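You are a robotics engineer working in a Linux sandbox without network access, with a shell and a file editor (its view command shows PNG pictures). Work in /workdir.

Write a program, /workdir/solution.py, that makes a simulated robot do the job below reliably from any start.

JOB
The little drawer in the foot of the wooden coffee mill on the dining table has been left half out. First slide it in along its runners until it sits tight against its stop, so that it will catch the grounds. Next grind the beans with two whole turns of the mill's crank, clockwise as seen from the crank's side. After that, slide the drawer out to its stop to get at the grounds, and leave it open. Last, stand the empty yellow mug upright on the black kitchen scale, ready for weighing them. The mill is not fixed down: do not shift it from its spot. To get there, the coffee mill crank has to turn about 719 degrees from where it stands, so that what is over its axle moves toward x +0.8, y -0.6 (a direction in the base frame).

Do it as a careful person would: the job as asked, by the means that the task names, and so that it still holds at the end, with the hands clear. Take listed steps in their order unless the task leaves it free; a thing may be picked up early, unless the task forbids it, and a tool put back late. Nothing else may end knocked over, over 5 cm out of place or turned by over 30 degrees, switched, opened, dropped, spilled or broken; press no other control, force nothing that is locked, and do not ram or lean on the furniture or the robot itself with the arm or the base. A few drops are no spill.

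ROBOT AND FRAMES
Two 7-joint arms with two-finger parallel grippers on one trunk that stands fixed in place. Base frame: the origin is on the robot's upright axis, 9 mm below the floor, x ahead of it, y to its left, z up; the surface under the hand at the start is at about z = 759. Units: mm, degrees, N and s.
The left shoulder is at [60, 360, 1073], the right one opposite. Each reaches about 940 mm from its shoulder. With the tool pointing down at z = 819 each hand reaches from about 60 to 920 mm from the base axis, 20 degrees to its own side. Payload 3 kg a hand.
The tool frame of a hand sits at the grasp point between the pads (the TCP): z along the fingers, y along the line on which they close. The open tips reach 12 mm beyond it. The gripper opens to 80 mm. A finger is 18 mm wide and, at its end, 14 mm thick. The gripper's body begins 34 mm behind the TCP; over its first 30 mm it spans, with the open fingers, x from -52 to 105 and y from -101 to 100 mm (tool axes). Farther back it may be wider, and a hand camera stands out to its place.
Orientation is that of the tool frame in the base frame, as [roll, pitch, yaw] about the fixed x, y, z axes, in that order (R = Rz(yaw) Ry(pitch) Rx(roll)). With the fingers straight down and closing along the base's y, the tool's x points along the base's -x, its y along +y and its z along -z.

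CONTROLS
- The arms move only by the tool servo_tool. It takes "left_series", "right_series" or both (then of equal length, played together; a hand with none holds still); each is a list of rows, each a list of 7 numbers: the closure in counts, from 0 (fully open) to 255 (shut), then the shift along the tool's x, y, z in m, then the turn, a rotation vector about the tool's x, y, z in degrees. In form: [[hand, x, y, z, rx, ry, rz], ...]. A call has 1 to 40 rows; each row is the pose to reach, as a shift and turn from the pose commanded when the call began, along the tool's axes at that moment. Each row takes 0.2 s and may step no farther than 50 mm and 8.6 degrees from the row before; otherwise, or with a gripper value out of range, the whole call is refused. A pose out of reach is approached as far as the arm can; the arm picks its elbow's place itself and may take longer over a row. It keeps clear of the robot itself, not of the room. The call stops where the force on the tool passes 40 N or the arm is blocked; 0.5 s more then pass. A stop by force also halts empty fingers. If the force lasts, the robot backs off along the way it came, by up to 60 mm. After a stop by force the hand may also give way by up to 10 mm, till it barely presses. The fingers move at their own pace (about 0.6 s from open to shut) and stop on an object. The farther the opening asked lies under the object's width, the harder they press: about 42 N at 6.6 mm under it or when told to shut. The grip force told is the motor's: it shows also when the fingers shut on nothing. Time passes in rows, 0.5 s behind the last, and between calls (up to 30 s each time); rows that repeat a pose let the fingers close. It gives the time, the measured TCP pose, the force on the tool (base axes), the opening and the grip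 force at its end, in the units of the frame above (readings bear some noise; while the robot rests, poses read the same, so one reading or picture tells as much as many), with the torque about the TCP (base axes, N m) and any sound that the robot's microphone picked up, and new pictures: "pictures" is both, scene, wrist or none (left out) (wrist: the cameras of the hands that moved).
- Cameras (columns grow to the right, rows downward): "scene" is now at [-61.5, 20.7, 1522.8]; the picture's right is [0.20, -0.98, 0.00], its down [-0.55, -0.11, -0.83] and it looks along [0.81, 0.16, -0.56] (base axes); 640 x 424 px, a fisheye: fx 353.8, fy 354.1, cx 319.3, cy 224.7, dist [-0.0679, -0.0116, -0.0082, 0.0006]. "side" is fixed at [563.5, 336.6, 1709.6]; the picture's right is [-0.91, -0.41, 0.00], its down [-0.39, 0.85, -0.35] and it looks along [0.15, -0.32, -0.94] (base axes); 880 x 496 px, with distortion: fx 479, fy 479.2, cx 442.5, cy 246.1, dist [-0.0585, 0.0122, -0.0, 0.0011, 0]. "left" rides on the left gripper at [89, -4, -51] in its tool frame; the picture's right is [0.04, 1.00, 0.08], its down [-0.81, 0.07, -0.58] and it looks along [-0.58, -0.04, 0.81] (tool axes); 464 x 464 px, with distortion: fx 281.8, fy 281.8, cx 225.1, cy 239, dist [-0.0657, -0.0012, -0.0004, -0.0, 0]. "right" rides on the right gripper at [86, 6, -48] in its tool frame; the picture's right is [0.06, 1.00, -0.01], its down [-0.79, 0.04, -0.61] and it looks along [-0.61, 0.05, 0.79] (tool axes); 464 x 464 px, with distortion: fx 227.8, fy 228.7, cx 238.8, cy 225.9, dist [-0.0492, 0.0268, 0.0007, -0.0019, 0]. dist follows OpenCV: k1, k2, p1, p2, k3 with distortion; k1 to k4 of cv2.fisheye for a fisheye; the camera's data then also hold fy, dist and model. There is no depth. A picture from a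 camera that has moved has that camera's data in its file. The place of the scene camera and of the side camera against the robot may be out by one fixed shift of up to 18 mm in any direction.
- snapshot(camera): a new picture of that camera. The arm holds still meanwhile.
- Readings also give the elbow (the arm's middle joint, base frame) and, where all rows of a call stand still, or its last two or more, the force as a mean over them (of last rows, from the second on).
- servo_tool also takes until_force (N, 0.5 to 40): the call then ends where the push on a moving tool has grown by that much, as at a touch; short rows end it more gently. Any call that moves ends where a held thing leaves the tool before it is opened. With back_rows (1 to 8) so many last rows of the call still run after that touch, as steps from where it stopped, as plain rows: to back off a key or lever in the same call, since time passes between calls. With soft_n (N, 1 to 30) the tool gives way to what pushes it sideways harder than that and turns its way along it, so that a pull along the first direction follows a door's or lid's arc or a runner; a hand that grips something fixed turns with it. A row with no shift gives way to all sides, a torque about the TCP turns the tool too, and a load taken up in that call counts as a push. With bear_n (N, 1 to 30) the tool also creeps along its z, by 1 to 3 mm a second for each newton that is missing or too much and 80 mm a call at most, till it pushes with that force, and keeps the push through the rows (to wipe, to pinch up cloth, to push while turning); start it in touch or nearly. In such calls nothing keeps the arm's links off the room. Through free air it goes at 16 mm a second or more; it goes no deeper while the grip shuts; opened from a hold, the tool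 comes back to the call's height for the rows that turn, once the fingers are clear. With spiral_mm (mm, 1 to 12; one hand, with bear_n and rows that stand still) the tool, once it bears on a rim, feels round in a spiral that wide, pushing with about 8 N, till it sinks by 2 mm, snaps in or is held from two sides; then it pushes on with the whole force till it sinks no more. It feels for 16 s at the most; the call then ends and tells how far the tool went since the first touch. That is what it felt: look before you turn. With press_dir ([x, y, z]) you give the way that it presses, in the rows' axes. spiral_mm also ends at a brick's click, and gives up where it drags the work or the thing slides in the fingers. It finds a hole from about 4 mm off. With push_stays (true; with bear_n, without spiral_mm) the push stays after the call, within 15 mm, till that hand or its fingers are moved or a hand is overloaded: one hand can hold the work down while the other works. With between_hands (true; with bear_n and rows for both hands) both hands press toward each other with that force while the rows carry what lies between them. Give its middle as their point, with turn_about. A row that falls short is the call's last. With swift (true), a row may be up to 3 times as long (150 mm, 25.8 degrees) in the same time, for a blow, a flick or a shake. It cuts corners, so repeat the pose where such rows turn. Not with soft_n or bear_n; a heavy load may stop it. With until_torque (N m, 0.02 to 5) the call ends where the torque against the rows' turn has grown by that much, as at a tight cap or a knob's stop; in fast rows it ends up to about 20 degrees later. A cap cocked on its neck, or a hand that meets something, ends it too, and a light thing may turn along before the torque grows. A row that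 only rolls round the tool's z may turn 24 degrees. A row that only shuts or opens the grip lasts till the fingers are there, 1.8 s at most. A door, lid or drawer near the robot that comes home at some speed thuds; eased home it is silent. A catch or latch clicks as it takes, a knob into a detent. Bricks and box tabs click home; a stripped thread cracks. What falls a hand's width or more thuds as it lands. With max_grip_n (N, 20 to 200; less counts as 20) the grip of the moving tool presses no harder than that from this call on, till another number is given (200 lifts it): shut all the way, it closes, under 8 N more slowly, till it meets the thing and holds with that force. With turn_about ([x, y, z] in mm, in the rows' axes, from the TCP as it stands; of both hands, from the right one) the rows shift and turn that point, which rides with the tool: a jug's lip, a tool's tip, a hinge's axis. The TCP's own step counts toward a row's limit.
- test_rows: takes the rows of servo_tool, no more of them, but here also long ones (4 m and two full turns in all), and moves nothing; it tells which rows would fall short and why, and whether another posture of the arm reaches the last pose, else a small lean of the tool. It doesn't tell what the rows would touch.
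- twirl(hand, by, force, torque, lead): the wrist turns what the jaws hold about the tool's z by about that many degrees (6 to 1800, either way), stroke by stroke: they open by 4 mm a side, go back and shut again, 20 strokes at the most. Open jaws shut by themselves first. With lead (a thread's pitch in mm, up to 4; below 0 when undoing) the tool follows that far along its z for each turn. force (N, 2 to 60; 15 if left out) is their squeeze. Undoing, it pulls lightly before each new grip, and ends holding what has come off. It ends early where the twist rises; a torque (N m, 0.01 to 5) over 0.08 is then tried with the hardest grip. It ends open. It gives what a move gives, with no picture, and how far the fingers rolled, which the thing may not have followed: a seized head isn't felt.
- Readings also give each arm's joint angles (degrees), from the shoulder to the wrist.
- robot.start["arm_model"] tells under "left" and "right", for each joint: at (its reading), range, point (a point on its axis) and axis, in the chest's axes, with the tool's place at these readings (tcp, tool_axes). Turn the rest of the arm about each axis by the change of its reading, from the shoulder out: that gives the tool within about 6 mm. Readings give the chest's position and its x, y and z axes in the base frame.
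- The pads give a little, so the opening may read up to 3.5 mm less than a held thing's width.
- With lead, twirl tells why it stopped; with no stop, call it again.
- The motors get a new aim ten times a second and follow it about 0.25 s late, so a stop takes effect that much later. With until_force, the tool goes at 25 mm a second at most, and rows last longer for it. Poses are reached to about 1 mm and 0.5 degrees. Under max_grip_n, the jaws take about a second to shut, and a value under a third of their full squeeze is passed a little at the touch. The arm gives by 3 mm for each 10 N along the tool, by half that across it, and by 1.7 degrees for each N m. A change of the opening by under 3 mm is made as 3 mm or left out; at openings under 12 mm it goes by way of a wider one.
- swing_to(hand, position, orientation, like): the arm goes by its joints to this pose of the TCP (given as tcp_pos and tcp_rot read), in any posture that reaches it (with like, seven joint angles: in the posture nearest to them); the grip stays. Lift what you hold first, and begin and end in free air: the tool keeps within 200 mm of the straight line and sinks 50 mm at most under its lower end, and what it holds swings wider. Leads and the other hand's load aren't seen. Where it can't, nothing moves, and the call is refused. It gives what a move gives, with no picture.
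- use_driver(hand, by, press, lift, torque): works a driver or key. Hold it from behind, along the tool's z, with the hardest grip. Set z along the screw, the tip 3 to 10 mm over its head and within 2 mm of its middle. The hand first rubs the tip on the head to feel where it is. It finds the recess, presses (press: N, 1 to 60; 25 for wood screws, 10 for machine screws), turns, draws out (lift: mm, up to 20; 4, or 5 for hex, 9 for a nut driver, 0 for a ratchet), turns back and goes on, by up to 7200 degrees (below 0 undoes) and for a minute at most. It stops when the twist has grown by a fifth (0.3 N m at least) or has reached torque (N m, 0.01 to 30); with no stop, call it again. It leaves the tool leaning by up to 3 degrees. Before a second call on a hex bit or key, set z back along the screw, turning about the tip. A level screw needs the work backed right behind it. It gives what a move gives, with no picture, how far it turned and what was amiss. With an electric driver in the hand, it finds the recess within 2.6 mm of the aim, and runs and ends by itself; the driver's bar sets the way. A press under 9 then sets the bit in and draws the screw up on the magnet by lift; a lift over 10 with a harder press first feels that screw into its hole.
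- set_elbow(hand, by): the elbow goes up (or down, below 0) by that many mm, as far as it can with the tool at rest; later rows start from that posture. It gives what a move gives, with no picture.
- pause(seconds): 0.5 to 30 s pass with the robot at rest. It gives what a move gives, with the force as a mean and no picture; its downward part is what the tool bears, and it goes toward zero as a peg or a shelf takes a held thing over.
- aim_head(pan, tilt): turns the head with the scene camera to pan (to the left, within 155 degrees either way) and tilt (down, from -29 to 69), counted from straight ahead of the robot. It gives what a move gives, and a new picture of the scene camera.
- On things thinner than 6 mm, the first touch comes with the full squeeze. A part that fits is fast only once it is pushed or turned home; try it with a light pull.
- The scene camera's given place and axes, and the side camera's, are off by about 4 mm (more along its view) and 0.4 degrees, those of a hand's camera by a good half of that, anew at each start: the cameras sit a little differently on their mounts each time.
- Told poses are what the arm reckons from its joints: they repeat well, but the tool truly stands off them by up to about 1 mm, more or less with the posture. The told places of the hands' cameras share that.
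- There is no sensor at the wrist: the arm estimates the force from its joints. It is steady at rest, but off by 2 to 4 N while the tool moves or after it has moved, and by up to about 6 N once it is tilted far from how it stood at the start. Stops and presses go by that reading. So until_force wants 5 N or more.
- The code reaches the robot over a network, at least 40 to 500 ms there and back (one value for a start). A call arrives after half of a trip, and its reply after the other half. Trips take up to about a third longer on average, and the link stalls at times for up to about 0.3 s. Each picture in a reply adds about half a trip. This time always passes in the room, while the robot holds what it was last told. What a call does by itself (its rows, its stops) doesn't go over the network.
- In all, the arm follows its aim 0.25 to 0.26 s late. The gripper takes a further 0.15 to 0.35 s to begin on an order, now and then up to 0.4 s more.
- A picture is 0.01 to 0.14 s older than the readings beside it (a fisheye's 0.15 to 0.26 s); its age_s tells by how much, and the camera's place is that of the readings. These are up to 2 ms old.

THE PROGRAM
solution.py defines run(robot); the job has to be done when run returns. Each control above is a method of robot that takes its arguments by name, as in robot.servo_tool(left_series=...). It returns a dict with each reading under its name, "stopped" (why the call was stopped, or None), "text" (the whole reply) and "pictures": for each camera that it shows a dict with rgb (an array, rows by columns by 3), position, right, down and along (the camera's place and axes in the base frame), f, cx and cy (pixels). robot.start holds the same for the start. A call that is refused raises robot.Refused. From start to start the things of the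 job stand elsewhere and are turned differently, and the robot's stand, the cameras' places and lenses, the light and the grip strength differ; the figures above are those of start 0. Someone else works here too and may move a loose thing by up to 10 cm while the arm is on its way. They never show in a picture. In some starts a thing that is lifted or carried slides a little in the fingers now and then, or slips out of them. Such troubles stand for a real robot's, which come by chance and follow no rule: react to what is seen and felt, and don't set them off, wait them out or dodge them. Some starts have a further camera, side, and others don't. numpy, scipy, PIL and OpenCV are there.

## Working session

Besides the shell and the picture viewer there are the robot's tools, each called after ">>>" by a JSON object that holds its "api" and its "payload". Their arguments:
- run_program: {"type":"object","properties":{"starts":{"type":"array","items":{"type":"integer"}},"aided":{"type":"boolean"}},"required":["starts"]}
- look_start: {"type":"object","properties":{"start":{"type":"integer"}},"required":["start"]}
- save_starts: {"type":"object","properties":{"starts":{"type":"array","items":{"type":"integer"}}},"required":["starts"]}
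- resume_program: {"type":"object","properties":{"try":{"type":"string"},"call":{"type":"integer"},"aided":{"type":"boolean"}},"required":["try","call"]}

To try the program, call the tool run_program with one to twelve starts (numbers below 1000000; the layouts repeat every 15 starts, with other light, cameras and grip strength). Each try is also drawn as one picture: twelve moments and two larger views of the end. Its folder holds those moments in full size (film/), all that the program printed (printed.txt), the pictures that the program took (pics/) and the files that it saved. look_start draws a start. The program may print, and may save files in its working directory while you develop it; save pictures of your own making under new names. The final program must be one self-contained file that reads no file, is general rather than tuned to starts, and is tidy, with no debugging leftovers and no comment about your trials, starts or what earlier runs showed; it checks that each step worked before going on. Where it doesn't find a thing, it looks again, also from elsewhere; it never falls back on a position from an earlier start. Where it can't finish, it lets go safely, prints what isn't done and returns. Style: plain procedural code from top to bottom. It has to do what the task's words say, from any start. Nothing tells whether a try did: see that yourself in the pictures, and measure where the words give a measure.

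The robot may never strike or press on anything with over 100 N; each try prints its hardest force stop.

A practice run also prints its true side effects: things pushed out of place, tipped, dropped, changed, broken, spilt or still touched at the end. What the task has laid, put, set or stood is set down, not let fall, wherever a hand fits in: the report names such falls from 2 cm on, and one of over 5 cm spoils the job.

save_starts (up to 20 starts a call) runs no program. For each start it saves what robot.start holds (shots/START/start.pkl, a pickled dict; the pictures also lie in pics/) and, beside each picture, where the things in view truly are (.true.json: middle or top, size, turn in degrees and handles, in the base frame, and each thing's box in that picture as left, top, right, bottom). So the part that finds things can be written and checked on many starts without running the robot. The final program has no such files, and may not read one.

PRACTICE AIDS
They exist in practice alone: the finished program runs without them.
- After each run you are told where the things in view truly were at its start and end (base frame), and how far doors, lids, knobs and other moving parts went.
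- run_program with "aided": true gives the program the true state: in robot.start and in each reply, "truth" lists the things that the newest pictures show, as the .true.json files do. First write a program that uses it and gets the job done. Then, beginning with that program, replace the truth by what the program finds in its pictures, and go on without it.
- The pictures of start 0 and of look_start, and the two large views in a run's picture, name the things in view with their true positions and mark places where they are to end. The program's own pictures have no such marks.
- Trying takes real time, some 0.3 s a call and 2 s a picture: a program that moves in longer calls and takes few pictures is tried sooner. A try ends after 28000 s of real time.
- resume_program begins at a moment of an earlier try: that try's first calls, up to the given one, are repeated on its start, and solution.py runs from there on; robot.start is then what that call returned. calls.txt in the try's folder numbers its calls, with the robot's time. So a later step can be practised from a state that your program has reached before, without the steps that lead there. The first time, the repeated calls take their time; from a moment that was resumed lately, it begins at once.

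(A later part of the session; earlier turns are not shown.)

```bash
cd /workdir && cat src/e_mug.py src/f_steps.py src/z_run.py
```

```text
# ---------------------------------------------------------------- moving the mug

def mug_points():
    """Points on the mug, from its foot."""
    mug = WORLD["mug"]
    wall = [circle(height * UP, UP, 39)[::3, :3] for height in (0, 45, 92)]
    return to_base(mug, np.vstack(wall + [[(58, 0, 19), (75, 0, 40), (76, 0, 65), (60, 0, 83)]])) - foot(mug)


def room_for_mill_work(spots):
    """How far the mug, stood on these spots, would be from the hands as they work the mill."""
    crank_way = [point for angle in (120, 245) for way in crank_stroke(angle, 999)[:3] for point in way]
    drawer_way = [at_knob(out) for out in range(-10, 110, 10)]
    ways = [("right", mill_tool(-90, 32), crank_way), ("left", mill_tool(180, 31), drawer_way),
            ("right", *hold_way("right")), ("left", *hold_way("left"))]
    swept = np.vstack([(at_mill(way)[:, None] + hand_points(hand, turn, 0)).reshape(-1, 3) for hand, turn, way in ways])
    points = mug_points()
    return cKDTree(swept).query(spots[..., None, :] + points[points[:, 2] > 30])[0].min(-1)


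def pinches(hand):
    """Ways to pinch the mug's wall from above: (cost, tool axes, the TCP's place from the mug's foot)."""
    mug = WORLD["mug"]
    ways = []
    for swing in range(-75, 76, 15):
        for tilt in range(0, 41, 8):
            for side in (1, -1):
                turn = tool(bearing(foot(mug) - SHOULDER[hand]) + swing, tilt)
                rim = to_base(mug, side * 37.5 * heading(bearing(turn[:, 1]) - mug["yaw"]) + 92 * UP)
                offset = rim - (18 - tilt / 4) * UP - foot(mug)
                points = foot(mug) + offset + hand_points(hand, turn, 40)
                room = clearance(WORLD["mill"], points + np.arange(0, 90, 20)[:, None, None] * UP).min()
                from_handle = abs(wrapped(bearing(offset) - mug["yaw"]))
                reach = spare_reach(hand, foot(mug) + offset, turn)
                from_clutter = map_value(WORLD["table"], "clutter", points[points[:, 2] < rim[2] + 10]).min()
                cost = (tilt + 2 * lack(24, tilt) + abs(swing) / 10 + lack(room, 35) / 2
                        + (lack(from_handle, 70) + lack(from_clutter, 30)) / 3
                        + 10 * (lack(room, 15) + lack(from_handle, 45) + lack(reach, 0)))
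                ways.append((cost, turn, offset))
    return sorted(ways, key=lambda way: way[0])


def table_spots(clear_of_mill_work):
    """Free spots on the table and their costs; those within reach of the arm on the scale's side are better."""
    table = WORLD["table"]
    spots = grid(foot(WORLD["mill"]), (300, 560), 14).reshape(-1, 3)
    spots = spots[(map_value(table, "edge", spots) > 58) & (map_value(table, "clutter", spots) > 60)]
    points = spots[:, None] + mug_points()
    room = np.min([clearance(WORLD["mill"], points), clearance(WORLD["scale"], points),
                   map_value(table, "clutter", points)], (0, 2))
    if clear_of_mill_work:
        room = np.minimum(room, room_for_mill_work(spots))
    if not (room > 25).any():
        raise RuntimeError("there is no free spot for the mug")
    too_far = lack(750, np.linalg.norm((spots - SHOULDER[nearer_hand("scale")])[:, :2], axis=1))
    too_tight = lack(map_value(table, "edge", spots), 80) + lack(room, 45)
    costs = too_tight / 2 + too_far / (6 if clear_of_mill_work else 1)
    return spots[room > 25], costs[room > 25]


def plan_carry(hand, spots, spot_costs):
    """The cheapest pinch and spot: (cost, tool axes, the TCP's place from the mug's foot, spot)."""
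    spot_costs = spot_costs + np.linalg.norm(spots - foot(WORLD["mug"]), axis=1) / 40
    best = (np.inf, None, None, None)
    for cost, turn, offset in pinches(hand):
        if cost + spot_costs.min() > best[0]:
            break
        points = spots[:, None] + offset + hand_points(hand, turn, 40)
        room = np.min([clearance(WORLD["mill"], points + lift * UP) for lift in (0, 50)], (0, 2))
        costs = (cost + spot_costs + lack(map_value(WORLD["table"], "clutter", points).min(1), 60) / 6
                 + 10 * (lack(room, 20) + lack(spare_reach(hand, spots + offset, turn), 0)))
        if costs.min() < best[0]:
            best = (costs.min(), turn, offset, spots[costs.argmin()])
    return best


def plan_way(hand, turn, offset, start, end):
    """A level curve for the mug's foot: over the table, clear of other things and onto the scale past its button."""
    table, scale, load = WORLD["table"], WORLD["scale"], mug_points()
    both = np.vstack([load, offset + hand_points(hand, turn, 0)])
    share = np.linspace(0, 1, int(np.linalg.norm(end - start) / 12) + 2)[:, None]
    way, across = start + (end - start) * share, np.cross(UP, end - start)
    for waves in (1, 2, 3, 4, 5) * 4:
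        ways = way + across * np.sin(waves * np.pi * share) * np.linspace(-0.8, 0.8, 21)[:, None, None] ** 3 / waves
        room = clearance(WORLD["mill"], ways[:, :, None] + both).min(2)
        from_button = np.linalg.norm((ways - to_base(scale, (-87, -55, 0)))[..., :2], axis=2)
        from_scale = clearance(scale, at_height(ways, scale["z"] + 9))
        risk = (20 * lack(room, 15) + lack(room, 30) + lack(room, 42) / 3 + lack(map_value(table, "edge", ways), 55)
                + lack(from_button, 55) / 2 + 8 * ((from_scale > 0) & (from_scale < 40))
                + 2 * lack(map_value(table, "clutter", ways[:, :, None] + load).min(2), 20)
                + 5 * lack(spare_reach(hand, ways + offset, turn), 0))
        way = ways[((3 + risk) * np.linalg.norm(np.gradient(ways, axis=1), axis=2)).sum(1).argmin()]
    room = clearance(WORLD["mill"], way[:, None] + both).min(1)
    DBG("way room", round(room.min()))
    if room.min() < min(room[0], 10) - 4:
        raise RuntimeError("there is no free way for the mug")
    return way


def pick_mug(robot, hand, turn, offset):
    """Pinch the mug's wall, unless it has been moved since it was last seen. Tells whether it is held."""
    set_opening(robot, hand, 40)
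    travel(robot, hand, foot(WORLD["mug"]) + offset + 70 * UP, turn)
    found = sight(halved(look(robot, hand)), "mug")
    if shift_of(found) > 12:
        print("The mug isn't where it stood.")
        WORLD["mug"] = found or WORLD["mug"]
        return False
    x, y, _ = foot(WORLD["mug"]) + to_base(found, 92 * UP) - to_base(WORLD["mug"], 92 * UP)
    WORLD["mug"].update(x=x, y=y)
    go(robot, hand, [foot(WORLD["mug"]) + offset + 42 * UP], turn, step=15)
    if follow(robot, hand, [foot(WORLD["mug"]) + offset], turn, step=5, until_force=9):
        return False
    set_opening(robot, hand, 0)
    DBG("pinched", READINGS[hand + "_width"], READINGS[hand + "_gripper_force"], np.round(READINGS[hand + "_ft_force"]))
    return pinching(hand) and READINGS[hand + "_width"] < 12


def set_mug_down(robot, hand, offset):
    """Lower the mug, if it is still held, until it is felt to stand."""
    x, y, _ = pose(hand)[0] - offset
    WORLD["mug"] = stances(dict(WORLD["mug"], x=x, y=y))[0]
    down = at_height(pose(hand)[0], WORLD["mug"]["z"] + offset[2])
    if pinching(hand):
        follow(robot, hand, [down - 6 * UP], step=1.5, until_force=8)
        DBG("down", str(READINGS["stopped"])[:18], np.round(pose(hand)[0] - down, 1), READINGS[hand + "_width"])
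    if pinching(hand) and pose(hand)[0][2] > down[2] + 8:
        print("The mug touches down early: it may have slid in the fingers.")
        follow(robot, hand, [down - 6 * UP], step=1.5, until_force=12)
        DBG("down", str(READINGS["stopped"])[:18], np.round(pose(hand)[0] - down, 1), READINGS[hand + "_width"])


def carry_mug(robot, hand, spots, spot_costs):
    """One attempt to stand the mug on the best of the spots. The caller looks where it has got to."""
    cost, turn, offset, spot = plan_carry(hand, spots, spot_costs)
    DBG("plan", hand, round(cost), "az", round(bearing(-turn[:, 0])), "tilt", round(np.degrees(np.arccos(-turn[2, 2]))), np.round(offset), np.round(spot))
    if cost > 250:
        raise RuntimeError("there is no safe grip on the mug")
    level = max(WORLD["mug"]["z"], spot[2]) + 25
    way = plan_way(hand, turn, offset, at_height(foot(WORLD["mug"]), level), at_height(spot, level)) + offset
    park(robot, OTHER[hand])
    if pick_mug(robot, hand, turn, offset):
        stopped = (follow(robot, hand, [at_height(pose(hand)[0], way[0, 2])], turn, step=8)
                   or follow(robot, hand, way[1:], turn, step=20))
        DBG("carried", stopped, READINGS[hand + "_width"])
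        if not pinching(hand):
            print("The mug has slipped out of the fingers.")
        elif stopped:
            follow(robot, hand, way[np.linalg.norm(way - pose(hand)[0], axis=1).argmin()::-1], turn, step=20)
        elif spot[2] > WORLD["mill"]["z"] + 9:
            scale = sight(look(robot, "scene"), "scale")
            if scale and shift_of(scale) > 15:
                WORLD["scale"] = scale
                follow(robot, hand, [at_height(to_base(scale, PAN), level) + offset], turn, step=14)
        set_mug_down(robot, hand, offset)
    if pinching(hand):
        set_opening(robot, hand, 40)
    go(robot, hand, [pose(hand)[0] + 50 * UP], step=12)


# ---------------------------------------------------------------- the steps of the job

def see_mill(view):
    """Follow the mill's small shifts in a hand's picture; a large one calls for a new survey."""
    found = sight(view, "mill")
    if shift_of(found) > 15:
        raise RuntimeError("the mill isn't where it stood")
    WORLD["mill"] = found


def read_part(view, part, values):
    """The place of the drawer or the angle of the crank."""
    before = WORLD["mill"]
    WORLD["mill"] = best_value([view], before, part, values, part)
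    try:
        see_mill(view)
    except RuntimeError:
        WORLD["mill"] = before
        raise
    mill = best_value([view], WORLD["mill"], part, values, part)
    WORLD["mill"] = fit(mill, [view], {"x": 3, "y": 3, "yaw": 3, part: 5}, reaches=(3, 2, 2))
    DBG("read " + part, round(edge_match(view, WORLD["mill"], part)[0], 2), mill=WORLD["mill"])
    return WORLD["mill"][part]


def read_drawer(robot):
    view = look_at(robot, "left", at_mill([55, 0, 75]), WORLD["mill"]["yaw"] + 150, 20, 280)
    return read_part(view, "drawer", np.arange(-2, DRAWER_TRAVEL + 3, 1.0))


def read_crank(robot):
    view = look_at(robot, "right", at_mill([0, 60, 85]), WORLD["mill"]["yaw"] - 90, 30, 230)
    return read_part(view, "crank", WORLD["mill"]["crank"] + np.arange(-180, 180, 3.0))


def level_by_touch(top):
    """Fit the mill and the cameras' mounts again, now that the height of the mill's top has been felt."""
    mill, views = WORLD.pop("measurement")
    for _ in range(3):
        mill = fit(dict(mill, z=top - 125.7 * mill["size"]), views,
                   dict(x=5, y=5, yaw=2, size=0.03), ("left", "right"), reaches=(4, 3, 2))
    WORLD["mill"].update(z=mill["z"], size=mill["size"])
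    WORLD["scale"]["z"] = mill["z"]
    WORLD["mug"] = stances(WORLD["mug"])[0]
    DBG("levelled", mill=mill)


def hold_mill(robot, hand):
    """Press the mill down on the table with this hand until let_go_of_mill."""
    set_opening(robot, hand, 0)
    turn, way = hold_way(hand)
    travel(robot, hand, at_mill(way[0]), turn)
    see_mill(look(robot, hand))
    go(robot, hand, at_mill(way[1:]), turn, step=12)
    WORLD["holder"] = hand
    follow(robot, hand, [at_mill(way[-1]) - 17 * UP], turn, step=1.5, until_force=7)
    DBG("touch", hand, np.round(READINGS[hand + "_ft_force"]), hand=hand)
    for force in (25, 22, 19):
        if not servo(robot, hand, np.zeros((10, 6)), bear_n=force, push_stays=True, press_dir=(-UP @ turn).tolist()):
            break
    DBG("hold", hand, np.round(READINGS[hand + "_ft_force"]), hand=hand)
    top = pose(hand)[0][2] - 15.4
    if abs(top - to_base(WORLD["mill"], 125.7 * UP)[2]) > 9 or READINGS[hand + "_ft_force"][2] < 10:
        raise RuntimeError("the holding hand doesn't bear on the mill")
    if "measurement" in WORLD:
        level_by_touch(top)


def let_go_of_mill(robot):
    hand = WORLD.pop("holder")
    turn, way = hold_way(hand)
    follow(robot, hand, [pose(hand)[0] + 12 * UP], step=4)
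    go(robot, hand, at_mill(way[1::-1]), turn, step=15)
    park(robot, hand)


def clear_the_way(robot):
    """Stand the mug aside if it is where the hands have to work the mill."""
    park(robot, "left", "right")
    if shift_of(sight(look(robot, "scene"), "mug")) < 15 and room_for_mill_work(foot(WORLD["mug"])) > 25:
        return
    for _ in range(6):
        hand = locate(robot, "mug")
        DBG("room", round(room_for_mill_work(foot(WORLD["mug"]))))
        if room_for_mill_work(foot(WORLD["mug"])) > 25:
            park(robot, hand)
            return
        carry_mug(robot, hand, *table_spots(clear_of_mill_work=True))
    raise RuntimeError("the mug stays in the hands' way")


def shut_drawer(robot):
    clear_the_way(robot)
    hold_mill(robot, "right")
    set_opening(robot, "left", 0)
    out = read_drawer(robot)
    for force in (8, 15, 22, 30):
        turn = mill_tool(180, 30)
        travel(robot, "left", at_mill(at_knob(out + 14)), turn)
        follow(robot, "left", at_mill([at_knob(8)]), turn, step=5, until_force=force + 8)
        stopped = follow(robot, "left", at_mill([at_knob(-4 - force / 4)]), turn, step=1, until_force=force)
        DBG("pushed", stopped and stopped[:18], np.round(READINGS["left_ft_force"]), hand="left")
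        go(robot, "left", [pose("left")[0] + 20 * axes(WORLD["mill"])[0]], step=10)
        out = read_drawer(robot)
        if out < (2.5 if stopped else 1):
            let_go_of_mill(robot)
            return
    raise RuntimeError("the drawer doesn't go in")


def watch_mug(robot):
    """Make sure with the head that nobody has put the mug where the cranking hand is going."""
    if shift_of(sight(look(robot, "scene"), "mug")) > 15:
        park(robot, "right")
        if shift_of(sight(look(robot, "scene"), "mug")) > 15:
            raise RuntimeError("the mug has been moved")


def grind(robot):
    clear_the_way(robot)
    hold_mill(robot, "left")
    set_opening(robot, "right", 0)
    angle = read_crank(robot)
    goal = WORLD.setdefault("crank_goal", angle + TWO_TURNS)
    for _ in range(12):
        if angle > goal - 3:
            let_go_of_mill(robot)
            return
        watch_mug(robot)
        way_in, way_round, way_out, end = crank_stroke(angle, goal)
        turn = mill_tool(-90, 32)
        travel(robot, "right", at_mill(way_in[0]), turn)
        WORLD["mill"]["crank"] = (angle + end) / 2  # the next reading is counted within half a turn of this
        stopped = (follow(robot, "right", at_mill(way_in), turn, step=6, until_force=15)
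                   or follow(robot, "right", at_mill(way_round), turn, step=7, until_force=30))
        DBG("stroke", end, stopped, np.round(READINGS["right_ft_force"]), hand="right")
        go(robot, "right", [pose("right")[0] + 30 * axes(WORLD["mill"])[1]] if stopped else at_mill(way_out), step=8)
        angle = read_crank(robot)
    raise RuntimeError("the crank doesn't get round")


def open_drawer(robot):
    clear_the_way(robot)
    hold_mill(robot, "right")
    set_opening(robot, "left", 30)
    out = read_drawer(robot)
    for force in (8, 15, 22, 30):
        turn, bite = mill_tool(180, 31), np.clip(10 + out, 10, 16)  # the hand's body must keep off the mill
        travel(robot, "left", at_mill(at_knob(out + 12)), turn)
        follow(robot, "left", at_mill([at_knob(out - bite)]), turn, step=4, until_force=10)
        set_opening(robot, "left", 0)
        DBG("gripped", READINGS["left_width"], np.round(READINGS["left_ft_force"]), hand="left")
        stopped = None
        if pinching("left"):
            here, outward = pose("left")[0], axes(WORLD["mill"])[0] * WORLD["mill"]["size"]
            to_go = DRAWER_TRAVEL - out
            follow(robot, "left", [here + outward * max(to_go - 8, 0)], step=5, until_force=force + 8)
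            stopped = follow(robot, "left", [here + outward * (to_go + 6 + force / 4)], step=1, until_force=force)
            DBG("pulled", stopped and stopped[:18], READINGS["left_width"], np.round(READINGS["left_ft_force"]), hand="left")
        felt_stop = stopped and pinching("left")
        set_opening(robot, "left", 30)
        go(robot, "left", [pose("left")[0] - 40 * turn[:, 2]], step=10)
        out = read_drawer(robot)
        if out > DRAWER_TRAVEL - (3 if felt_stop else 1):
            let_go_of_mill(robot)
            return
    raise RuntimeError("the drawer doesn't come out")


def mug_onto_scale(robot):
    """The hand on the scale's side carries the mug; if need be, the other one first brings it within reach."""
    for _ in range(10):
        hand = locate(robot, "mug")
        if hand != nearer_hand("scale") and plan_carry(OTHER[hand], to_base(WORLD["scale"], [PAN]), 0)[0] > 50:
            carry_mug(robot, hand, *table_spots(clear_of_mill_work=False))
            continue
        hand = locate(robot, "scale")
        pan = to_base(WORLD["scale"], [PAN])
        if np.linalg.norm(foot(WORLD["mug"]) - pan) < 20:
            return
        carry_mug(robot, hand, pan, 0)
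    raise RuntimeError("the mug doesn't get onto the scale")


def leave_drawer_open(robot):
    park(robot, "right")
    if read_drawer(robot) < DRAWER_TRAVEL - 4:
        open_drawer(robot)
        mug_onto_scale(robot)


def withdraw(robot):
    """Let go of everything and take the hands clear, the one that steadies the mill last."""
    for hand in sorted(SHOULDER, key=lambda hand: hand == WORLD.get("holder")):
        try:
            point, turn = pose(hand)
            if hand == WORLD.get("holder"):
                let_go_of_mill(robot)
            elif point[2] < WORLD["mill"]["z"] + 150:
                if pinching(hand):
                    set_opening(robot, hand, 30)
                follow(robot, hand, [point - 50 * turn[:, 2]], step=5, until_force=15)
            park(robot, hand)
        except (RuntimeError, robot.Refused) as trouble:
            print(f"The {hand} hand isn't clear: {trouble}")


def run(robot):
    note(robot.start)
    for hand in SHOULDER:
        picture, (point, turn) = robot.start["pictures"][hand], pose(hand)
        LENS[hand] = (picture["position"] - point) @ turn, picture["along"] @ turn
    for kind in ("mill", "mug", "scale"):
        WORLD[kind] = dict(kind=kind, x=0.0, y=0.0, z=TABLE_GUESS, yaw=0.0, lean=UPRIGHT, size=1.0)
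    WORLD["mill"].update(yaw=bearing(-WAY_OVER_AXLE), drawer=DRAWER_TRAVEL / 2, crank=0.0)

    steps = [("shut the drawer", shut_drawer), ("turn the crank twice", grind), ("open the drawer", open_drawer),
             ("stand the mug on the scale", mug_onto_scale), ("check that the drawer is open", leave_drawer_open)]
    for _ in range(6):
        try:
            survey(robot)
            while steps:
                steps[0][1](robot)
                print("Done:", steps.pop(0)[0])
        except (RuntimeError, robot.Refused) as trouble:
            print("Trouble:", trouble)
            DBG("TROUBLE", trouble)
        withdraw(robot)
        if not steps:
            return
    print("Not done:", ", ".join(name for name, _ in steps))
```

```bash
cd /workdir && python3 - <<'E'
from PIL import Image
d='runs/020_start116/'
names=['pics/209_left.png','pics/220_left.png','pics/222_left.png','pics/226_left.png','pics/239_left.png','pics/241_left.png']
W=Image.new('RGB',(464*3,464*2+500))
for i,n in enumerate(names):
    W.paste(Image.open(d+n).convert('RGB'),(464*(i%3),464*(i//3)))
f=Image.open(d+'film/10_383s.png').convert('RGB'); print(f.size)
w,h=f.size
W.paste(f.crop((int(w*.18),int(h*.35),int(w*.55),int(h*.75))).resize((696,500),Image.LANCZOS),(0,928))
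f=Image.open(d+'film/11_440s.png').convert('RGB')
W.paste(f.crop((int(w*.18),int(h*.35),int(w*.55),int(h*.75))).resize((696,500),Image.LANCZOS),(696,928))
W.save('/tmp/v116.png')
E
head -5 runs/020_start116/calls.txt; grep -n -i "stop\|force" runs/020_start116/calls.txt | head; cat src/c_motion.py
```

```text
(640, 400)
1 1.3 s aim_head
2 4.1 s servo_tool
3 6.4 s servo_tool
4 6.6 s snapshot
5 12.1 s servo_tool


# ---------------------------------------------------------------- moving the hands

def note(reply):
    READINGS.update(reply)
    return reply


def pose(hand):
    turn = Rotation.from_euler("xyz", READINGS[hand + "_tcp_rot"], degrees=True)
    return np.array(READINGS[hand + "_tcp_pos"], float), turn.as_matrix()


def tool(azimuth, tilt):
    """Tool axes: the fingers point down and lean by tilt toward azimuth, the camera trails behind them."""
    t, ahead = np.radians(tilt), heading(azimuth)
    x, z = -ahead * np.cos(t) - UP * np.sin(t), ahead * np.sin(t) - UP * np.cos(t)
    return np.column_stack([x, np.cross(z, x), z])


def hand_points(hand, turn, opening):
    """Points on the hand, from its TCP: fingers, body, the box behind it and the camera."""
    def block(xs, ys, zs):
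        return np.stack(np.meshgrid(xs, ys, zs), -1).reshape(-1, 3)

    half = opening / 2
    points = [block((-9, 9), (-y, y), z) for y, z in ((half + 14, 12), (half + 30, -12), (half + 50, -28))]
    points += [block((-22, 22), np.linspace(-102, 102, 9), (-35, -70)), block(-52, (-22, 22), (-45, -86)),
               block(55, (-20, 20), -55), LENS[hand][0] + block((-12, 12), (-22, 22), 7),
               LENS[hand][0] + block(22, (-22, 22), -10)]
    return np.vstack(points) @ turn.T


def spare_reach(hand, points, turn):
    """How much farther the wrist could go from the shoulder with the TCP at these points."""
    arm = points - 207 * turn[:, 2] - SHOULDER[hand]
    along = arm @ turn[:, 2]
    return 705 - np.hypot(along, np.sqrt((arm ** 2).sum(-1) - along ** 2) - 88)


def servo(robot, hand, steps, **options):
    closure = 255 * (1 - OPENING[hand] / 80)
    rows = [[float(value) for value in (closure, *step)] for step in steps]
    return note(robot.servo_tool(**{hand + "_series": rows}, **options))["stopped"]


def set_opening(robot, hand, opening):
    OPENING[hand] = opening
    servo(robot, hand, np.zeros((1, 6)))


def pinching(hand):
    """Whether the fingers are shut with something between them."""
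    return OPENING[hand] == 0 and READINGS[hand + "_width"] > 1.5


def follow(robot, hand, points, turn=None, step=40.0, **options):
    """Go in straight lines through the points, at most step mm a row. Gives why it stopped short, if it did."""
    here, now = pose(hand)
    poses = [(here, now)]
    for point in points:
        start, start_turn = poses[-1]
        swing = Rotation.from_matrix(start_turn.T @ (now if turn is None else turn)).as_rotvec()
        rows = int(max(np.linalg.norm(point - start) / step, np.degrees(np.linalg.norm(swing)) / 7.5)) + 1
        poses += [(start + (point - start) * share, start_turn @ Rotation.from_rotvec(swing * share).as_matrix())
                  for share in np.arange(1, rows + 1) / rows]
    for first in range(0, len(poses) - 1, 40):
        origin, frame = poses[first]
        steps = [(*((point - origin) @ frame / 1000), *Rotation.from_matrix(frame.T @ aim).as_rotvec(degrees=True))
                 for point, aim in poses[first + 1:first + 41]]
        stopped = servo(robot, hand, steps, **options)
        if stopped:
            return stopped
    return None


def go(robot, hand, points, turn=None, step=40.0, **options):
    """Like follow, for ways on which nothing should be met."""
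    stopped = follow(robot, hand, points, turn, step, **options)
    if not stopped and np.linalg.norm(pose(hand)[0] - points[-1]) > 3:
        stopped = follow(robot, hand, points[-1:], turn, step, **options)
    if stopped or np.linalg.norm(pose(hand)[0] - points[-1]) > 8:
        raise RuntimeError(f"the {hand} hand didn't get where it should ({stopped or 'out of reach'})")


def travel(robot, hand, point, turn):
    """Go to the point over the top of the things on the table."""
    here = pose(hand)[0]
    above = WORLD["mill"]["z"] + 240
    if here[2] < above - 5:
        go(robot, hand, [at_height(here, above)])
    go(robot, hand, [at_height(point, max(point[2], above))], turn)
    if point[2] < above:
        go(robot, hand, [point], turn, step=20)


def park(robot, *hands):
    """Take the hands off to the sides, with the elbows out of the head's view."""
    for hand in hands:
        if np.linalg.norm(pose(hand)[0] - PARKED[hand]) > 10:
            travel(robot, hand, PARKED[hand], tool(0, 0))
        joints = [float(angle) for angle in READINGS[hand + "_joint angles"]]
        first = PARKED_POSTURE.setdefault(hand, joints)
        if abs(np.subtract(joints, first)).max() > 20:
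            with contextlib.suppress(robot.Refused):
                note(robot.swing_to(hand=hand, position=PARKED[hand].tolist(), orientation=[180, 0, 180], like=first))
            DBG("swung", hand, np.round(joints), np.round(READINGS[hand + "_joint angles"]), np.round(first))


# ---------------------------------------------------------------- looking

def look(robot, camera):
    return make_view(camera, robot.snapshot(camera=camera)["pictures"][camera])


def look_at(robot, hand, target, azimuth, tilt, distance):
    """A picture from the hand's camera that has the target clear of the fingers."""
    place, along = LENS[hand]
    turn = tool(azimuth, tilt)
    point = target - turn @ (place + distance * unit(along + [0.16, 0, 0.11]))
    point += min(spare_reach(hand, point, turn), 0) * 1.2 * unit((point - SHOULDER[hand]) * [1, 1, 0])
    travel(robot, hand, point, turn)
    return look(robot, hand)


def find_with_head(robot, kind, view=None, turn=180, **spread):
    """Search all within the arms' reach for the thing, turning the head if need be."""
    park(robot, "left", "right")
    for pan, tilt in (HEAD_AHEAD, (-25, 45), (25, 45), (0, 55), (0, 28)):
        if (pan, tilt) != HEAD_AHEAD:
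            robot.aim_head(pan=pan, tilt=tilt)
            view = look(robot, "scene")
            robot.aim_head(pan=HEAD_AHEAD[0], tilt=HEAD_AHEAD[1])
        found = search(view or look(robot, "scene"), dict(WORLD[kind], x=700.0, y=0.0), (320, 650), turn, **spread)
        DBG("head", kind, pan, round(found["match"], 2), **{kind: found})
        if found["match"] > FAIR_MATCH[kind]:
            WORLD[kind] = found
            return
    raise RuntimeError(f"can't find the {kind}")


def sight(view, kind, **spread):
    """The thing as the picture shows it, near where it was last seen; None if it isn't there."""
    found = refine(view, WORLD[kind], **spread)
    if found["match"] < SURE_MATCH[kind]:
        found = search(view, WORLD[kind], 140, 45, **spread)
    DBG("sight", kind, view["camera"], round(found["match"], 2), **{kind: found})
    return found if found["match"] > FAIR_MATCH[kind] else None


def shift_of(found):
    """How far a thing just seen stands from where it was known to be."""
    return np.linalg.norm((foot(found) - foot(WORLD[found["kind"]]))[:2]) if found else np.inf


def nearer_hand(kind):
    return min(SHOULDER, key=lambda hand: np.linalg.norm(foot(WORLD[kind]) - SHOULDER[hand]))


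def locate(robot, kind):
    """Look at the mug or the scale from above, and with the head if it isn't there. Gives the hand that saw it."""
    for swing in (0, 25, -25):
        hand, target = nearer_hand(kind), foot(WORLD[kind]) + 50 * UP
        park(robot, OTHER[hand])
        found = sight(look_at(robot, hand, target, bearing(target - SHOULDER[hand]) + swing, 5, 330), kind, size=0.01)
        if found and found["match"] > FAIR_MATCH[kind] + 0.1:
            WORLD[kind] = found
            return hand
        find_with_head(robot, kind)
    raise RuntimeError(f"can't see the {kind} from close by")


def measure_mill(robot):
    """Fit the mill, and the mounts of both hands' cameras, to three pictures from each hand."""
    views = []
    for hand, facing, side in (("right", -90, 1), ("left", -180, -1)):
        for swing, tilt, distance in ((-10, 10, 330), (-35, 15, 260), (15, 30, 260)):
            mill = WORLD["mill"]
            azimuth = mill["yaw"] + facing + side * swing
            views.append(look_at(robot, hand, foot(mill) + 85 * UP, azimuth, tilt, distance))
            if len(views) == 1:
                WORLD["mill"] = search(views[0], mill, 140, 30, z=8)
        park(robot, hand)
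    mill = fit(WORLD["mill"], views, dict(x=20, y=20, z=20, yaw=5), reaches=(16, 12, 9, 6, 4, 3))
    mill = best_value(views, mill, "drawer", np.arange(0, DRAWER_TRAVEL + 1, 2.0), "drawer")
    mill = best_value(views, mill, "crank", mill["crank"] + np.arange(-180, 180, 4.0), "crank")
    mill = fit(mill, views, dict(x=20, y=20, z=20, yaw=5, drawer=5, crank=5, size=0.03), ("left", "right"))
    matches = [edge_match(view, mill)[0] for view in views]
    DBG("measure", np.round(matches, 2), mill=mill)
    if min(matches) < FAIR_MATCH["mill"]:
        raise RuntimeError("the hands' pictures of the mill don't agree")
    WORLD.update(mill=mill, measurement=(dict(mill), views))


def survey(robot):
    """Find everything, measure the mill and the table's height, and map the free table."""
    for mount in MOUNT.values():
        mount[:] = 0
    robot.aim_head(pan=HEAD_AHEAD[0], tilt=HEAD_AHEAD[1])
    find_with_head(robot, "mill", turn=45, z=5)
    measure_mill(robot)
    view = look(robot, "scene")
    seen = sight(view, "mill", z=8)
    if shift_of(seen) > 50:
        raise RuntimeError("the head and the hands see the mill in different places")
    MOUNT["scene"][:3] = camera_pose(view)[1] @ (foot(WORLD["mill"]) - foot(seen))
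    for kind in ("scale", "mug"):
        WORLD[kind]["z"] = WORLD["mill"]["z"]
        find_with_head(robot, kind, view)
    WORLD["table"] = map_table(view, WORLD["mill"], WORLD["mug"], WORLD["scale"])
```

View /tmp/v116.png

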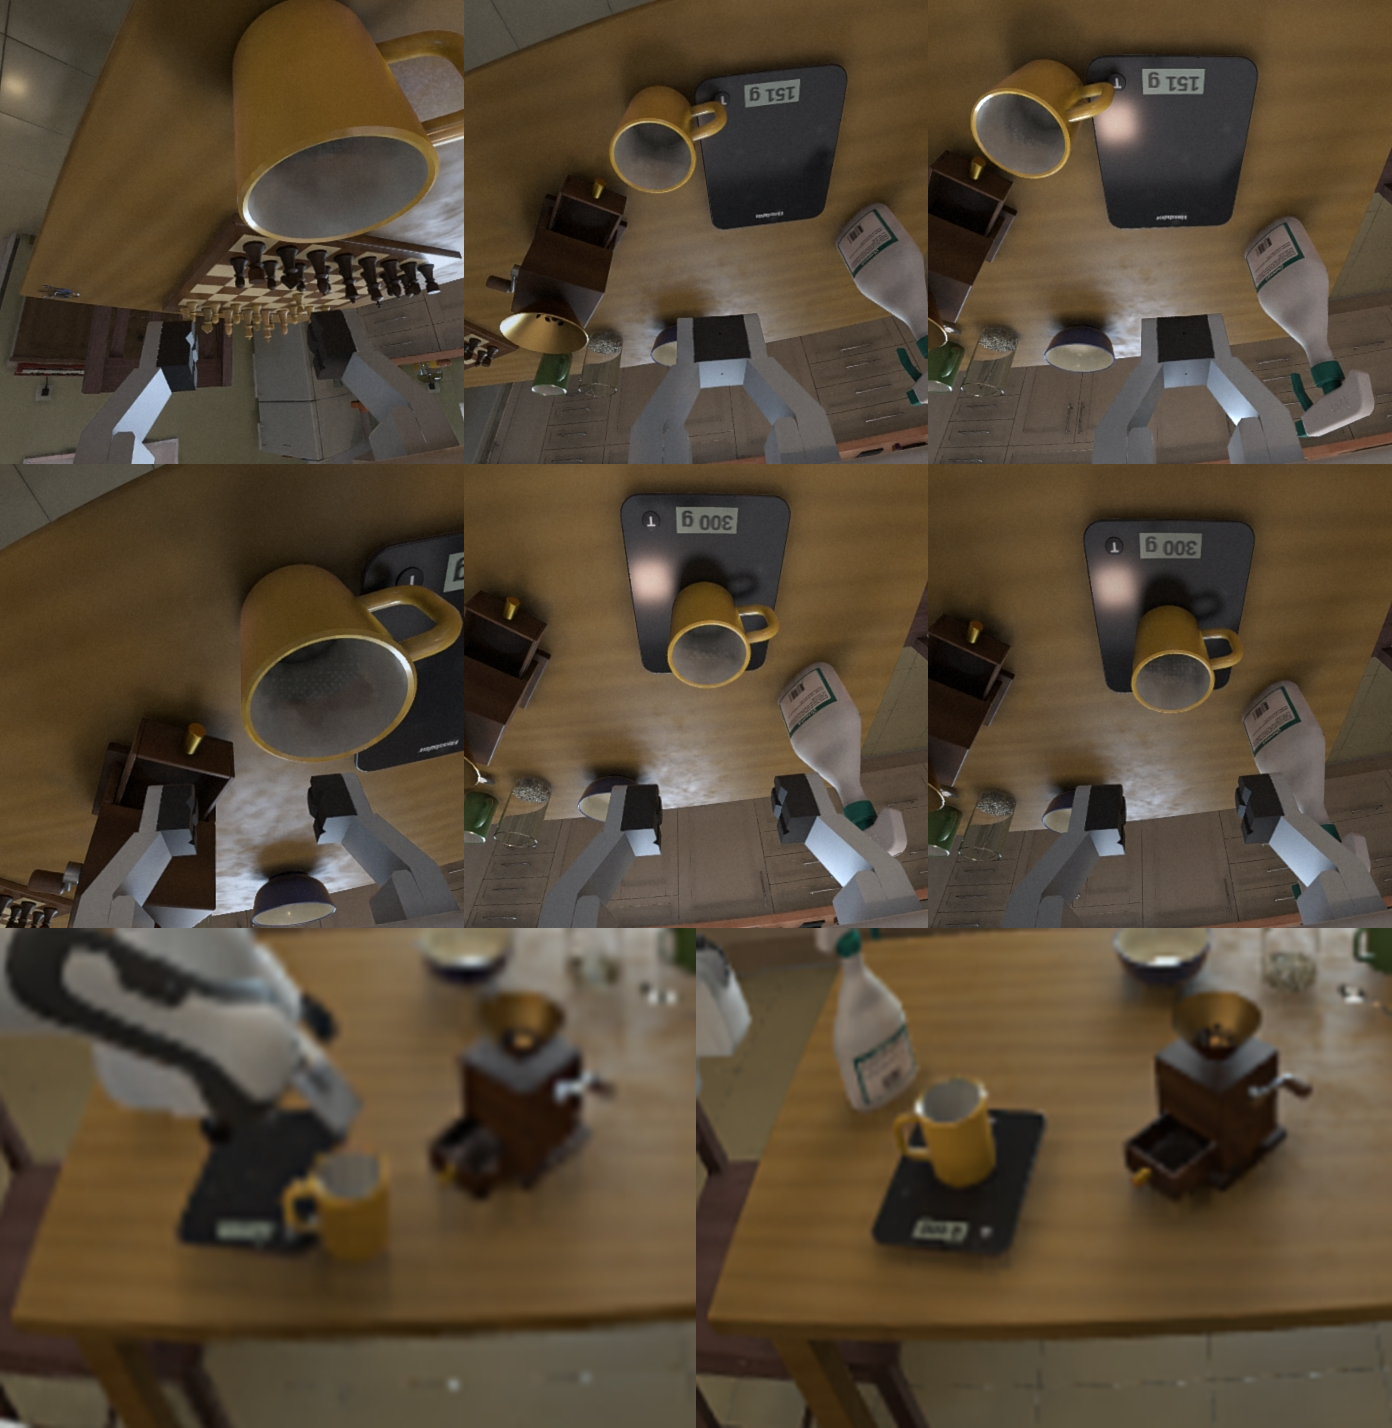

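```bash
cd /workdir && cp solution.py /workdir/dev/final_v1.py && cat > solution.py <<'E'
def run(robot):
    print(robot.start["text"][:900])
    robot.snapshot(camera="left")
    robot.snapshot(camera="scene")
E
```

```text
(no output)
```

>>> {"api": "resume_program", "payload": {"try": "020_start116", "call": 183}}

```text
start 116: the program ran to its end; ended at 380 s after 2 calls; force stops 0; side effects: coffee mug is still touched; picture: runs/021_start116/film.png
truly, at the start (base frame, mm): coffee mill drawer middle [751.0, 60.0, 771.0], slid to 30.0 (shut 0.0, open 65.0); coffee mill crank middle [761.0, -40.0, 838.0], turned to 1.4 degrees (shut 0.0, open 360.0); mug middle [842.0, -146.0, 790.0], turned 72.0 degrees; kitchen scale pan top [721.0, 332.0, 762.0], turned -93.0 degrees; kitchen scale tare button middle [614.0, 283.0, 763.0], slid to -0.0 (shut 0.0, open 2.0); kitchen scale middle [703.0, 333.0, 753.0], turned -93.0 degrees; coffee mill middle [780.0, 35.0, 829.0], turned -131.0 degrees; spray bottle trigger middle [901.0, 465.0, 969.0], turned to -0.0 degrees (shut 0.0, open 20.0); chess rook middle [771.0, -445.0, 780.0], turned -161.0 degrees; spray bottle middle [871.0, 486.0, 878.0], turned 146.0 degrees; chess knight middle [813.0, -430.0, 783.0], turned -161.0 degrees
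truly, at the end (base frame, mm): coffee mill drawer middle [724.0, 83.0, 771.0], slid to 65.0 (shut 0.0, open 65.0); coffee mill crank middle [761.0, -40.0, 835.0], turned to 726.0 degrees (shut 0.0, open 360.0); mug middle [619.0, 215.0, 798.0], turned 80.0 degrees; kitchen scale pan top [721.0, 332.0, 762.0], turned -93.0 degrees; kitchen scale tare button middle [614.0, 283.0, 763.0], slid to -0.0 (shut 0.0, open 2.0); kitchen scale middle [703.0, 333.0, 753.0], turned -93.0 degrees; coffee mill middle [780.0, 35.0, 829.0], turned -131.0 degrees; spray bottle middle [871.0, 486.0, 878.0], turned 146.0 degrees; spray bottle trigger middle [901.0, 465.0, 969.0], turned to -0.0 degrees (shut 0.0, open 20.0)
truly, parts that move: coffee mill drawer slides from 0 (shut) to 65 (open) mm: 30 at the start, -0 to 65 on the way, 65 at the end; coffee mill crank turns from 0 (shut) to 360 (open) degrees: 1.4 at the start, 1.4 to 726 on the way, 726 at the end; kitchen scale tare button slides from 0 (shut) to 2 (open) mm: -0 at the start, -0 to -0 on the way, -0 at the end; spray bottle trigger turns from 0 (shut) to 20 (open) degrees: -0 at the start, -0 to -0 on the way, -0 at the end
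time: 379.6
left_tcp_pos: [597.1, 176.7, 865.3]
left_tcp_rot: [-179.9, 24.0, 132.3]
left_ft_force: [0.2, 0.8, -1.8]
left_moment: [-0.26, 0.08, -0.09]
left_width: 3.5
left_gripper_force: 40.0
left_joint angles: [-28.0, 26.5, 40.9, 136.2, -20.1, 4.7, -20.9]
left_elbow: [259.0, 405.0, 1328.0]
right_tcp_pos: [450.8, -479.9, 1100.9]
right_tcp_rot: [-179.8, 0.1, -179.7]
right_ft_force: [1.3, 1.0, -0.3]
right_moment: [-0.25, 0.18, -0.13]
right_width: 0.0
right_gripper_force: 30.7
right_joint angles: [1.3, -27.0, -16.5, 140.4, -8.3, 65.7, -10.4]
right_elbow: [-12.0, -385.1, 1391.1]
left joints allow a turn about the tool's z of: [220.0, -200.0]
chest position: [0.2, -0.2, 1073.0]
chest axes: [[1.0, 0.0, -0.0002], [0.0, 1.0, 0.0001], [0.0002, -0.0001, 1.0]]
head pan, tilt: [0.1, 40.0]
```

>>> {"api": "resume_program", "payload": {"try": "020_start116", "call": 184}}

```text
start 116: the program ran to its end; ended at 382 s after 2 calls; force stops 0; side effects: none; picture: runs/022_start116/film.png
truly, at the start (base frame, mm): coffee mill drawer middle [751.0, 60.0, 771.0], slid to 30.0 (shut 0.0, open 65.0); coffee mill crank middle [761.0, -40.0, 838.0], turned to 1.4 degrees (shut 0.0, open 360.0); mug middle [842.0, -146.0, 790.0], turned 72.0 degrees; kitchen scale pan top [721.0, 332.0, 762.0], turned -93.0 degrees; kitchen scale tare button middle [614.0, 283.0, 763.0], slid to -0.0 (shut 0.0, open 2.0); kitchen scale middle [703.0, 333.0, 753.0], turned -93.0 degrees; coffee mill middle [780.0, 35.0, 829.0], turned -131.0 degrees; spray bottle trigger middle [901.0, 465.0, 969.0], turned to -0.0 degrees (shut 0.0, open 20.0); chess rook middle [771.0, -445.0, 780.0], turned -161.0 degrees; spray bottle middle [871.0, 486.0, 878.0], turned 146.0 degrees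; chess knight middle [813.0, -430.0, 783.0], turned -161.0 degrees
truly, at the end (base frame, mm): coffee mill drawer middle [724.0, 83.0, 771.0], slid to 65.0 (shut 0.0, open 65.0); coffee mill crank middle [761.0, -40.0, 835.0], turned to 726.0 degrees (shut 0.0, open 360.0); mug middle [573.0, 95.0, 790.0], turned 80.0 degrees; kitchen scale pan top [721.0, 332.0, 762.0], turned -93.0 degrees; kitchen scale tare button middle [614.0, 283.0, 763.0], slid to -0.0 (shut 0.0, open 2.0); kitchen scale middle [703.0, 333.0, 753.0], turned -93.0 degrees; coffee mill middle [780.0, 35.0, 829.0], turned -131.0 degrees; spray bottle middle [871.0, 486.0, 878.0], turned 146.0 degrees; spray bottle trigger middle [901.0, 465.0, 969.0], turned to -0.0 degrees (shut 0.0, open 20.0)
truly, parts that move: coffee mill drawer slides from 0 (shut) to 65 (open) mm: 30 at the start, 30 to 65 on the way, 65 at the end; coffee mill crank turns from 0 (shut) to 360 (open) degrees: 1.4 at the start, 1.4 to 726 on the way, 726 at the end; kitchen scale tare button slides from 0 (shut) to 2 (open) mm: -0 at the start, -0 to -0 on the way, -0 at the end; spray bottle trigger turns from 0 (shut) to 20 (open) degrees: -0 at the start, -0 to -0 on the way, -0 at the end
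time: 381.1
left_tcp_pos: [658.2, 215.9, 867.3]
left_tcp_rot: [179.9, 24.0, 132.2]
left_ft_force: [0.0, 0.9, 1.1]
left_moment: [-0.21, 0.05, -0.19]
left_width: 0.0
left_gripper_force: 30.8
left_joint angles: [-31.4, 32.8, 40.9, 125.9, -19.6, 11.4, -27.6]
left_elbow: [279.0, 430.0, 1305.0]
right_tcp_pos: [450.7, -480.0, 1100.9]
right_tcp_rot: [-179.8, 0.1, -179.7]
right_ft_force: [1.0, 0.0, -1.1]
right_moment: [-0.14, -0.04, -0.03]
right_width: 0.0
right_gripper_force: 30.7
right_joint angles: [1.3, -27.0, -16.5, 140.4, -8.3, 65.7, -10.4]
right_elbow: [-12.0, -385.1, 1391.1]
left joints allow a turn about the tool's z of: [210.0, -200.0]
chest position: [-0.0, -0.2, 1073.0]
chest axes: [[1.0, 0.0, 0.0], [0.0, 1.0, 0.0001], [0.0, -0.0001, 1.0]]
head pan, tilt: [0.1, 40.0]
```

```bash
cd /workdir && ls runs/021_start116/pics runs/022_start116/pics && cat src/b_vision.py | sed -n '/^def best_value/,$p' && cat dev/build.sh && cat dev/dbg.py && cat dev/drop.py
```

```text
runs/021_start116/pics:
222_left.json
222_left.png
223_scene.json
223_scene.png

runs/022_start116/pics:
223_left.json
223_left.png
224_scene.json
224_scene.png
def best_value(views, thing, key, values, part):
    """The thing with the value of key at which the part matches the pictures best."""
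    return max((dict(thing, **{key: value}) for value in values),
               key=lambda trial: sum(edge_match(view, trial, part)[0] for view in views))


def stances(mug):
    """How the mug can rest with its mouth where it is: first upright, then propped on the scale's edge."""
    mouth, table = to_base(mug, 92 * UP), WORLD["mill"]["z"]
    own = to_thing(WORLD["scale"], mouth) * [1, 1, 0]
    away = (own - np.clip(own, (-89, -65, 0), (89, 65, 0))) @ axes(WORLD["scale"])
    outside = np.linalg.norm(away) - 20
    poses = [dict(mug, x=mouth[0], y=mouth[1], z=table + 18 * (outside < 0), lean=UPRIGHT)]
    if 25 < outside < 80:
        for angle in np.radians([15, 20, 25]):
            lean = Rotation.from_rotvec(angle * np.cross(UP, unit(away))).as_matrix()
            x, y, _ = mouth - 92 * lean[:, 2]
            poses.append(dict(mug, x=x, y=y, z=table + 37 * np.sin(angle), lean=lean))
    return poses


def refine(view, thing, **spread):
    """The thing fitted to one picture from a near guess, with how well it matches under "match"."""
    fits = []
    for reaches in ((3, 2, 2), (8, 6, 4, 3, 2)):
        found = fit(thing, [view], dict(x=20, y=20, yaw=10, **spread), reaches=reaches)
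        if thing["kind"] != "mug":
            fits.append(dict(found, match=edge_match(view, found)[0]))
            continue
        for mug in stances(found):
            mug = fit(mug, [view], dict(x=20, y=20, **spread), reaches=reaches)
            mug = best_value([view], mug, "yaw", np.arange(0, 360, 6.0), "handle")
            yellow = colour_match(view, "mug", to_base(mug, 70 * UP) - 70 * UP)[0] > 0.4
            fits.append(dict(mug, match=edge_match(view, mug)[0] * yellow))
    return max(fits, key=lambda found: found["match"])


def search(view, thing, reach, turn=180, **spread):
    """The best match for the thing within reach, and within turn, of how it is thought to stand."""
    round_thing = thing["kind"] == "mug"
    trials = []
    for x, y, _ in likely_spots(view, thing["kind"], foot(thing), reach):
        for yaw in thing["yaw"] + np.arange(-turn, turn, 120 if round_thing else 5):
            guess = dict(thing, x=x, y=y, yaw=yaw, lean=UPRIGHT)
            for trial in stances(guess) if round_thing else [guess]:
                match, shift = edge_match(view, trial, reach=30 if round_thing else 50)
                trials.append(dict(trial, x=x + shift[0], y=y + shift[1], match=match))
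    trials = [thing] + sorted(trials, key=lambda trial: -trial["match"])[:5]
    return max((refine(view, trial, **spread) for trial in trials), key=lambda trial: trial["match"])


def map_table(view, mill, mug, scale):
    """Maps of how far each cell about the mill lies from the table's front edge and from other things."""
    cells = grid(foot(mill), (450, 750), MAP_STEP)
    slope = np.gradient(sample(view["colour"], project(view, cells))[..., 0])
    table = dict(corner=cells[0, 0], brightening=slope[0])
    angle, distance = (v.ravel() for v in np.meshgrid(np.arange(-30, 30, 0.5), np.arange(90, 440, 2.5)))
    lines = (foot(mill) - (distance[:, None] * heading(angle))[:, None]
             + heading(angle + 90)[:, None] * np.arange(-400, 401, 20)[:, None])
    best = np.median(map_value(table, "brightening", lines), 1).argmax()
    table["edge"] = (cells - foot(mill)) @ heading(angle[best]) + distance[best]

    known = table["edge"] < 0
    for thing in (mill, mug, scale):
        near = np.linalg.norm(cells - foot(thing), axis=2) < 300
        known[near] |= hidden(thing, to_thing(thing, cells[near]), to_thing(thing, camera_pose(view)[0]))
    apart = ndimage.distance_transform_edt(~known) * MAP_STEP
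    outlines = (apart > 30) & (np.hypot(*slope) > np.where(apart < 70, 0.22, 0.1))  # shadows lie close to things
    table["clutter"] = ndimage.distance_transform_edt(~outlines) * MAP_STEP
    return table


def map_value(table, name, points):
    cells = np.moveaxis((points - table["corner"])[..., :2] / MAP_STEP, -1, 0)
    return ndimage.map_coordinates(table[name], cells, order=1, mode="nearest")
#!/bin/sh
# build.sh dev|final
cd /workdir
if [ "$1" = final ]; then cat src/[a-z]_*.py | grep -v '^ *DBG(' > solution.py; else cat src/[a-z]_*.py dev/dbg.py $2 > solution.py; fi
python3 -m py_compile solution.py && wc -l solution.py; rm -rf __pycache__


# ---- development only
import pickle as _pk
_L=open('log.txt','w');_T={};_R={};_V=[]
def _true(kind):
    if kind=='mill' and 'coffee mill crank' in _T:
        c=_T['coffee mill crank'];a=unit(np.array(c['axis']));C=np.array(c['pivot'])+50*a-95*UP
        return dict(x=C[0],y=C[1],z=C[2],yaw=bearing(a)+90,crank=c['now'],drawer=_T.get('coffee mill drawer',{}).get('now',0),size=1)
    if kind=='mug' and 'mug' in _T:
        m=_T['mug'];C=np.array(m['centre'])-19.5*heading(m['yaw']);return dict(x=C[0],y=C[1],z=m['foot_top_z'][0],yaw=m['yaw'],size=1,tilt=m['tilt'])
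    if kind=='scale' and 'kitchen scale pan' in _T:
        m=_T['kitchen scale pan'];C=np.array(m['top'])-18*heading(m['yaw']+90);return dict(x=C[0],y=C[1],z=C[2]-18,yaw=m['yaw']+90,size=1)
def DBG(*a,hand=None,**things):
    out=[f"{READINGS.get('time',0):.0f}s",*a]
    for kind,t in things.items():
        keys=['x','y','z','yaw']+(['drawer','crank'] if kind=='mill' else []);tr=_true(kind)
        out.append(' '.join(f"{k}={t[k]:.1f}"+(f"({wrapped(t[k]-tr[k]):+.1f})" if tr else '') for k in keys)+f" size={t['size']:.3f}"+(f" tilt={tr['tilt']}" if tr and 'tilt' in tr else ''))
    if hand:
        m=_true('mill') or WORLD['mill'];out.append('tcp '+str(np.round((pose(hand)[0]-foot(m))@axes(m).T,1)))
    print(*out,file=_L,flush=True)
_look=look
def look(robot,camera):
    r=robot.snapshot(camera=camera)
    _T.update({t['name']:t for t in r.get('truth') or [] if t['name']!='mug' or t['centre'][0]<1010})
    _V.append((camera,r['pictures'][camera],{k:dict(WORLD[k]) for k in('mill','mug','scale')},{k:_true(k) for k in('mill','mug','scale')},{k:v.copy() for k,v in MOUNT.items()},None if camera=='scene' else pose(camera)))
    return make_view(camera,r['pictures'][camera])
_run=run
def run(robot):
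    try:_run(robot)
    finally:_pk.dump(_V,open('views.pkl','wb'))

_servo=servo
def servo(robot,hand,steps,**o):
    r=_servo(robot,hand,steps,**o)
    t=READINGS['text'];k=[l for l in t.splitlines() if 'sound' in l.lower() or 'short' in l.lower() or 'reach' in l.lower()]
    if k or (r and 'as much as was asked' not in r): DBG('!!',hand,r,k)
    return r

# ---- practice only: let the mug go over the scale's edge
shut_drawer=grind=open_drawer=leave_drawer_open=lambda robot:None
_follow=follow;_done=[]
def follow(robot,hand,points,turn=None,step=40.0,**o):
    if hand=='left' and len(points)>8 and not _done and step==20:
        _done.append(1)
        D=[6,12,18,26][int(robot.start['left_tcp_pos'][0]*10)%4]
        offset=(points[0]-foot(WORLD['mug']))*[1,1,0]
        fine=np.array([points[i]+(points[i+1]-points[i])*s for i in range(len(points)-1) for s in np.arange(0,1,.1)])
        own=abs(to_thing(WORLD['scale'],fine-offset)[:,:2])-(109,85)
        k=np.argmax(np.linalg.norm(np.maximum(own,0),axis=1)<D)
        _follow(robot,hand,list(points[:k//10])+[fine[k]],turn,step)
        OPENING[hand]=20;servo(robot,hand,np.zeros((1,6)));_follow(robot,hand,[pose(hand)[0]+30*UP],turn,10);set_opening(robot,hand,0)
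        print('dropped',D,READINGS['left_width'])
        return 'the held thing left the tool'
    return _follow(robot,hand,points,turn,step,**o)
```

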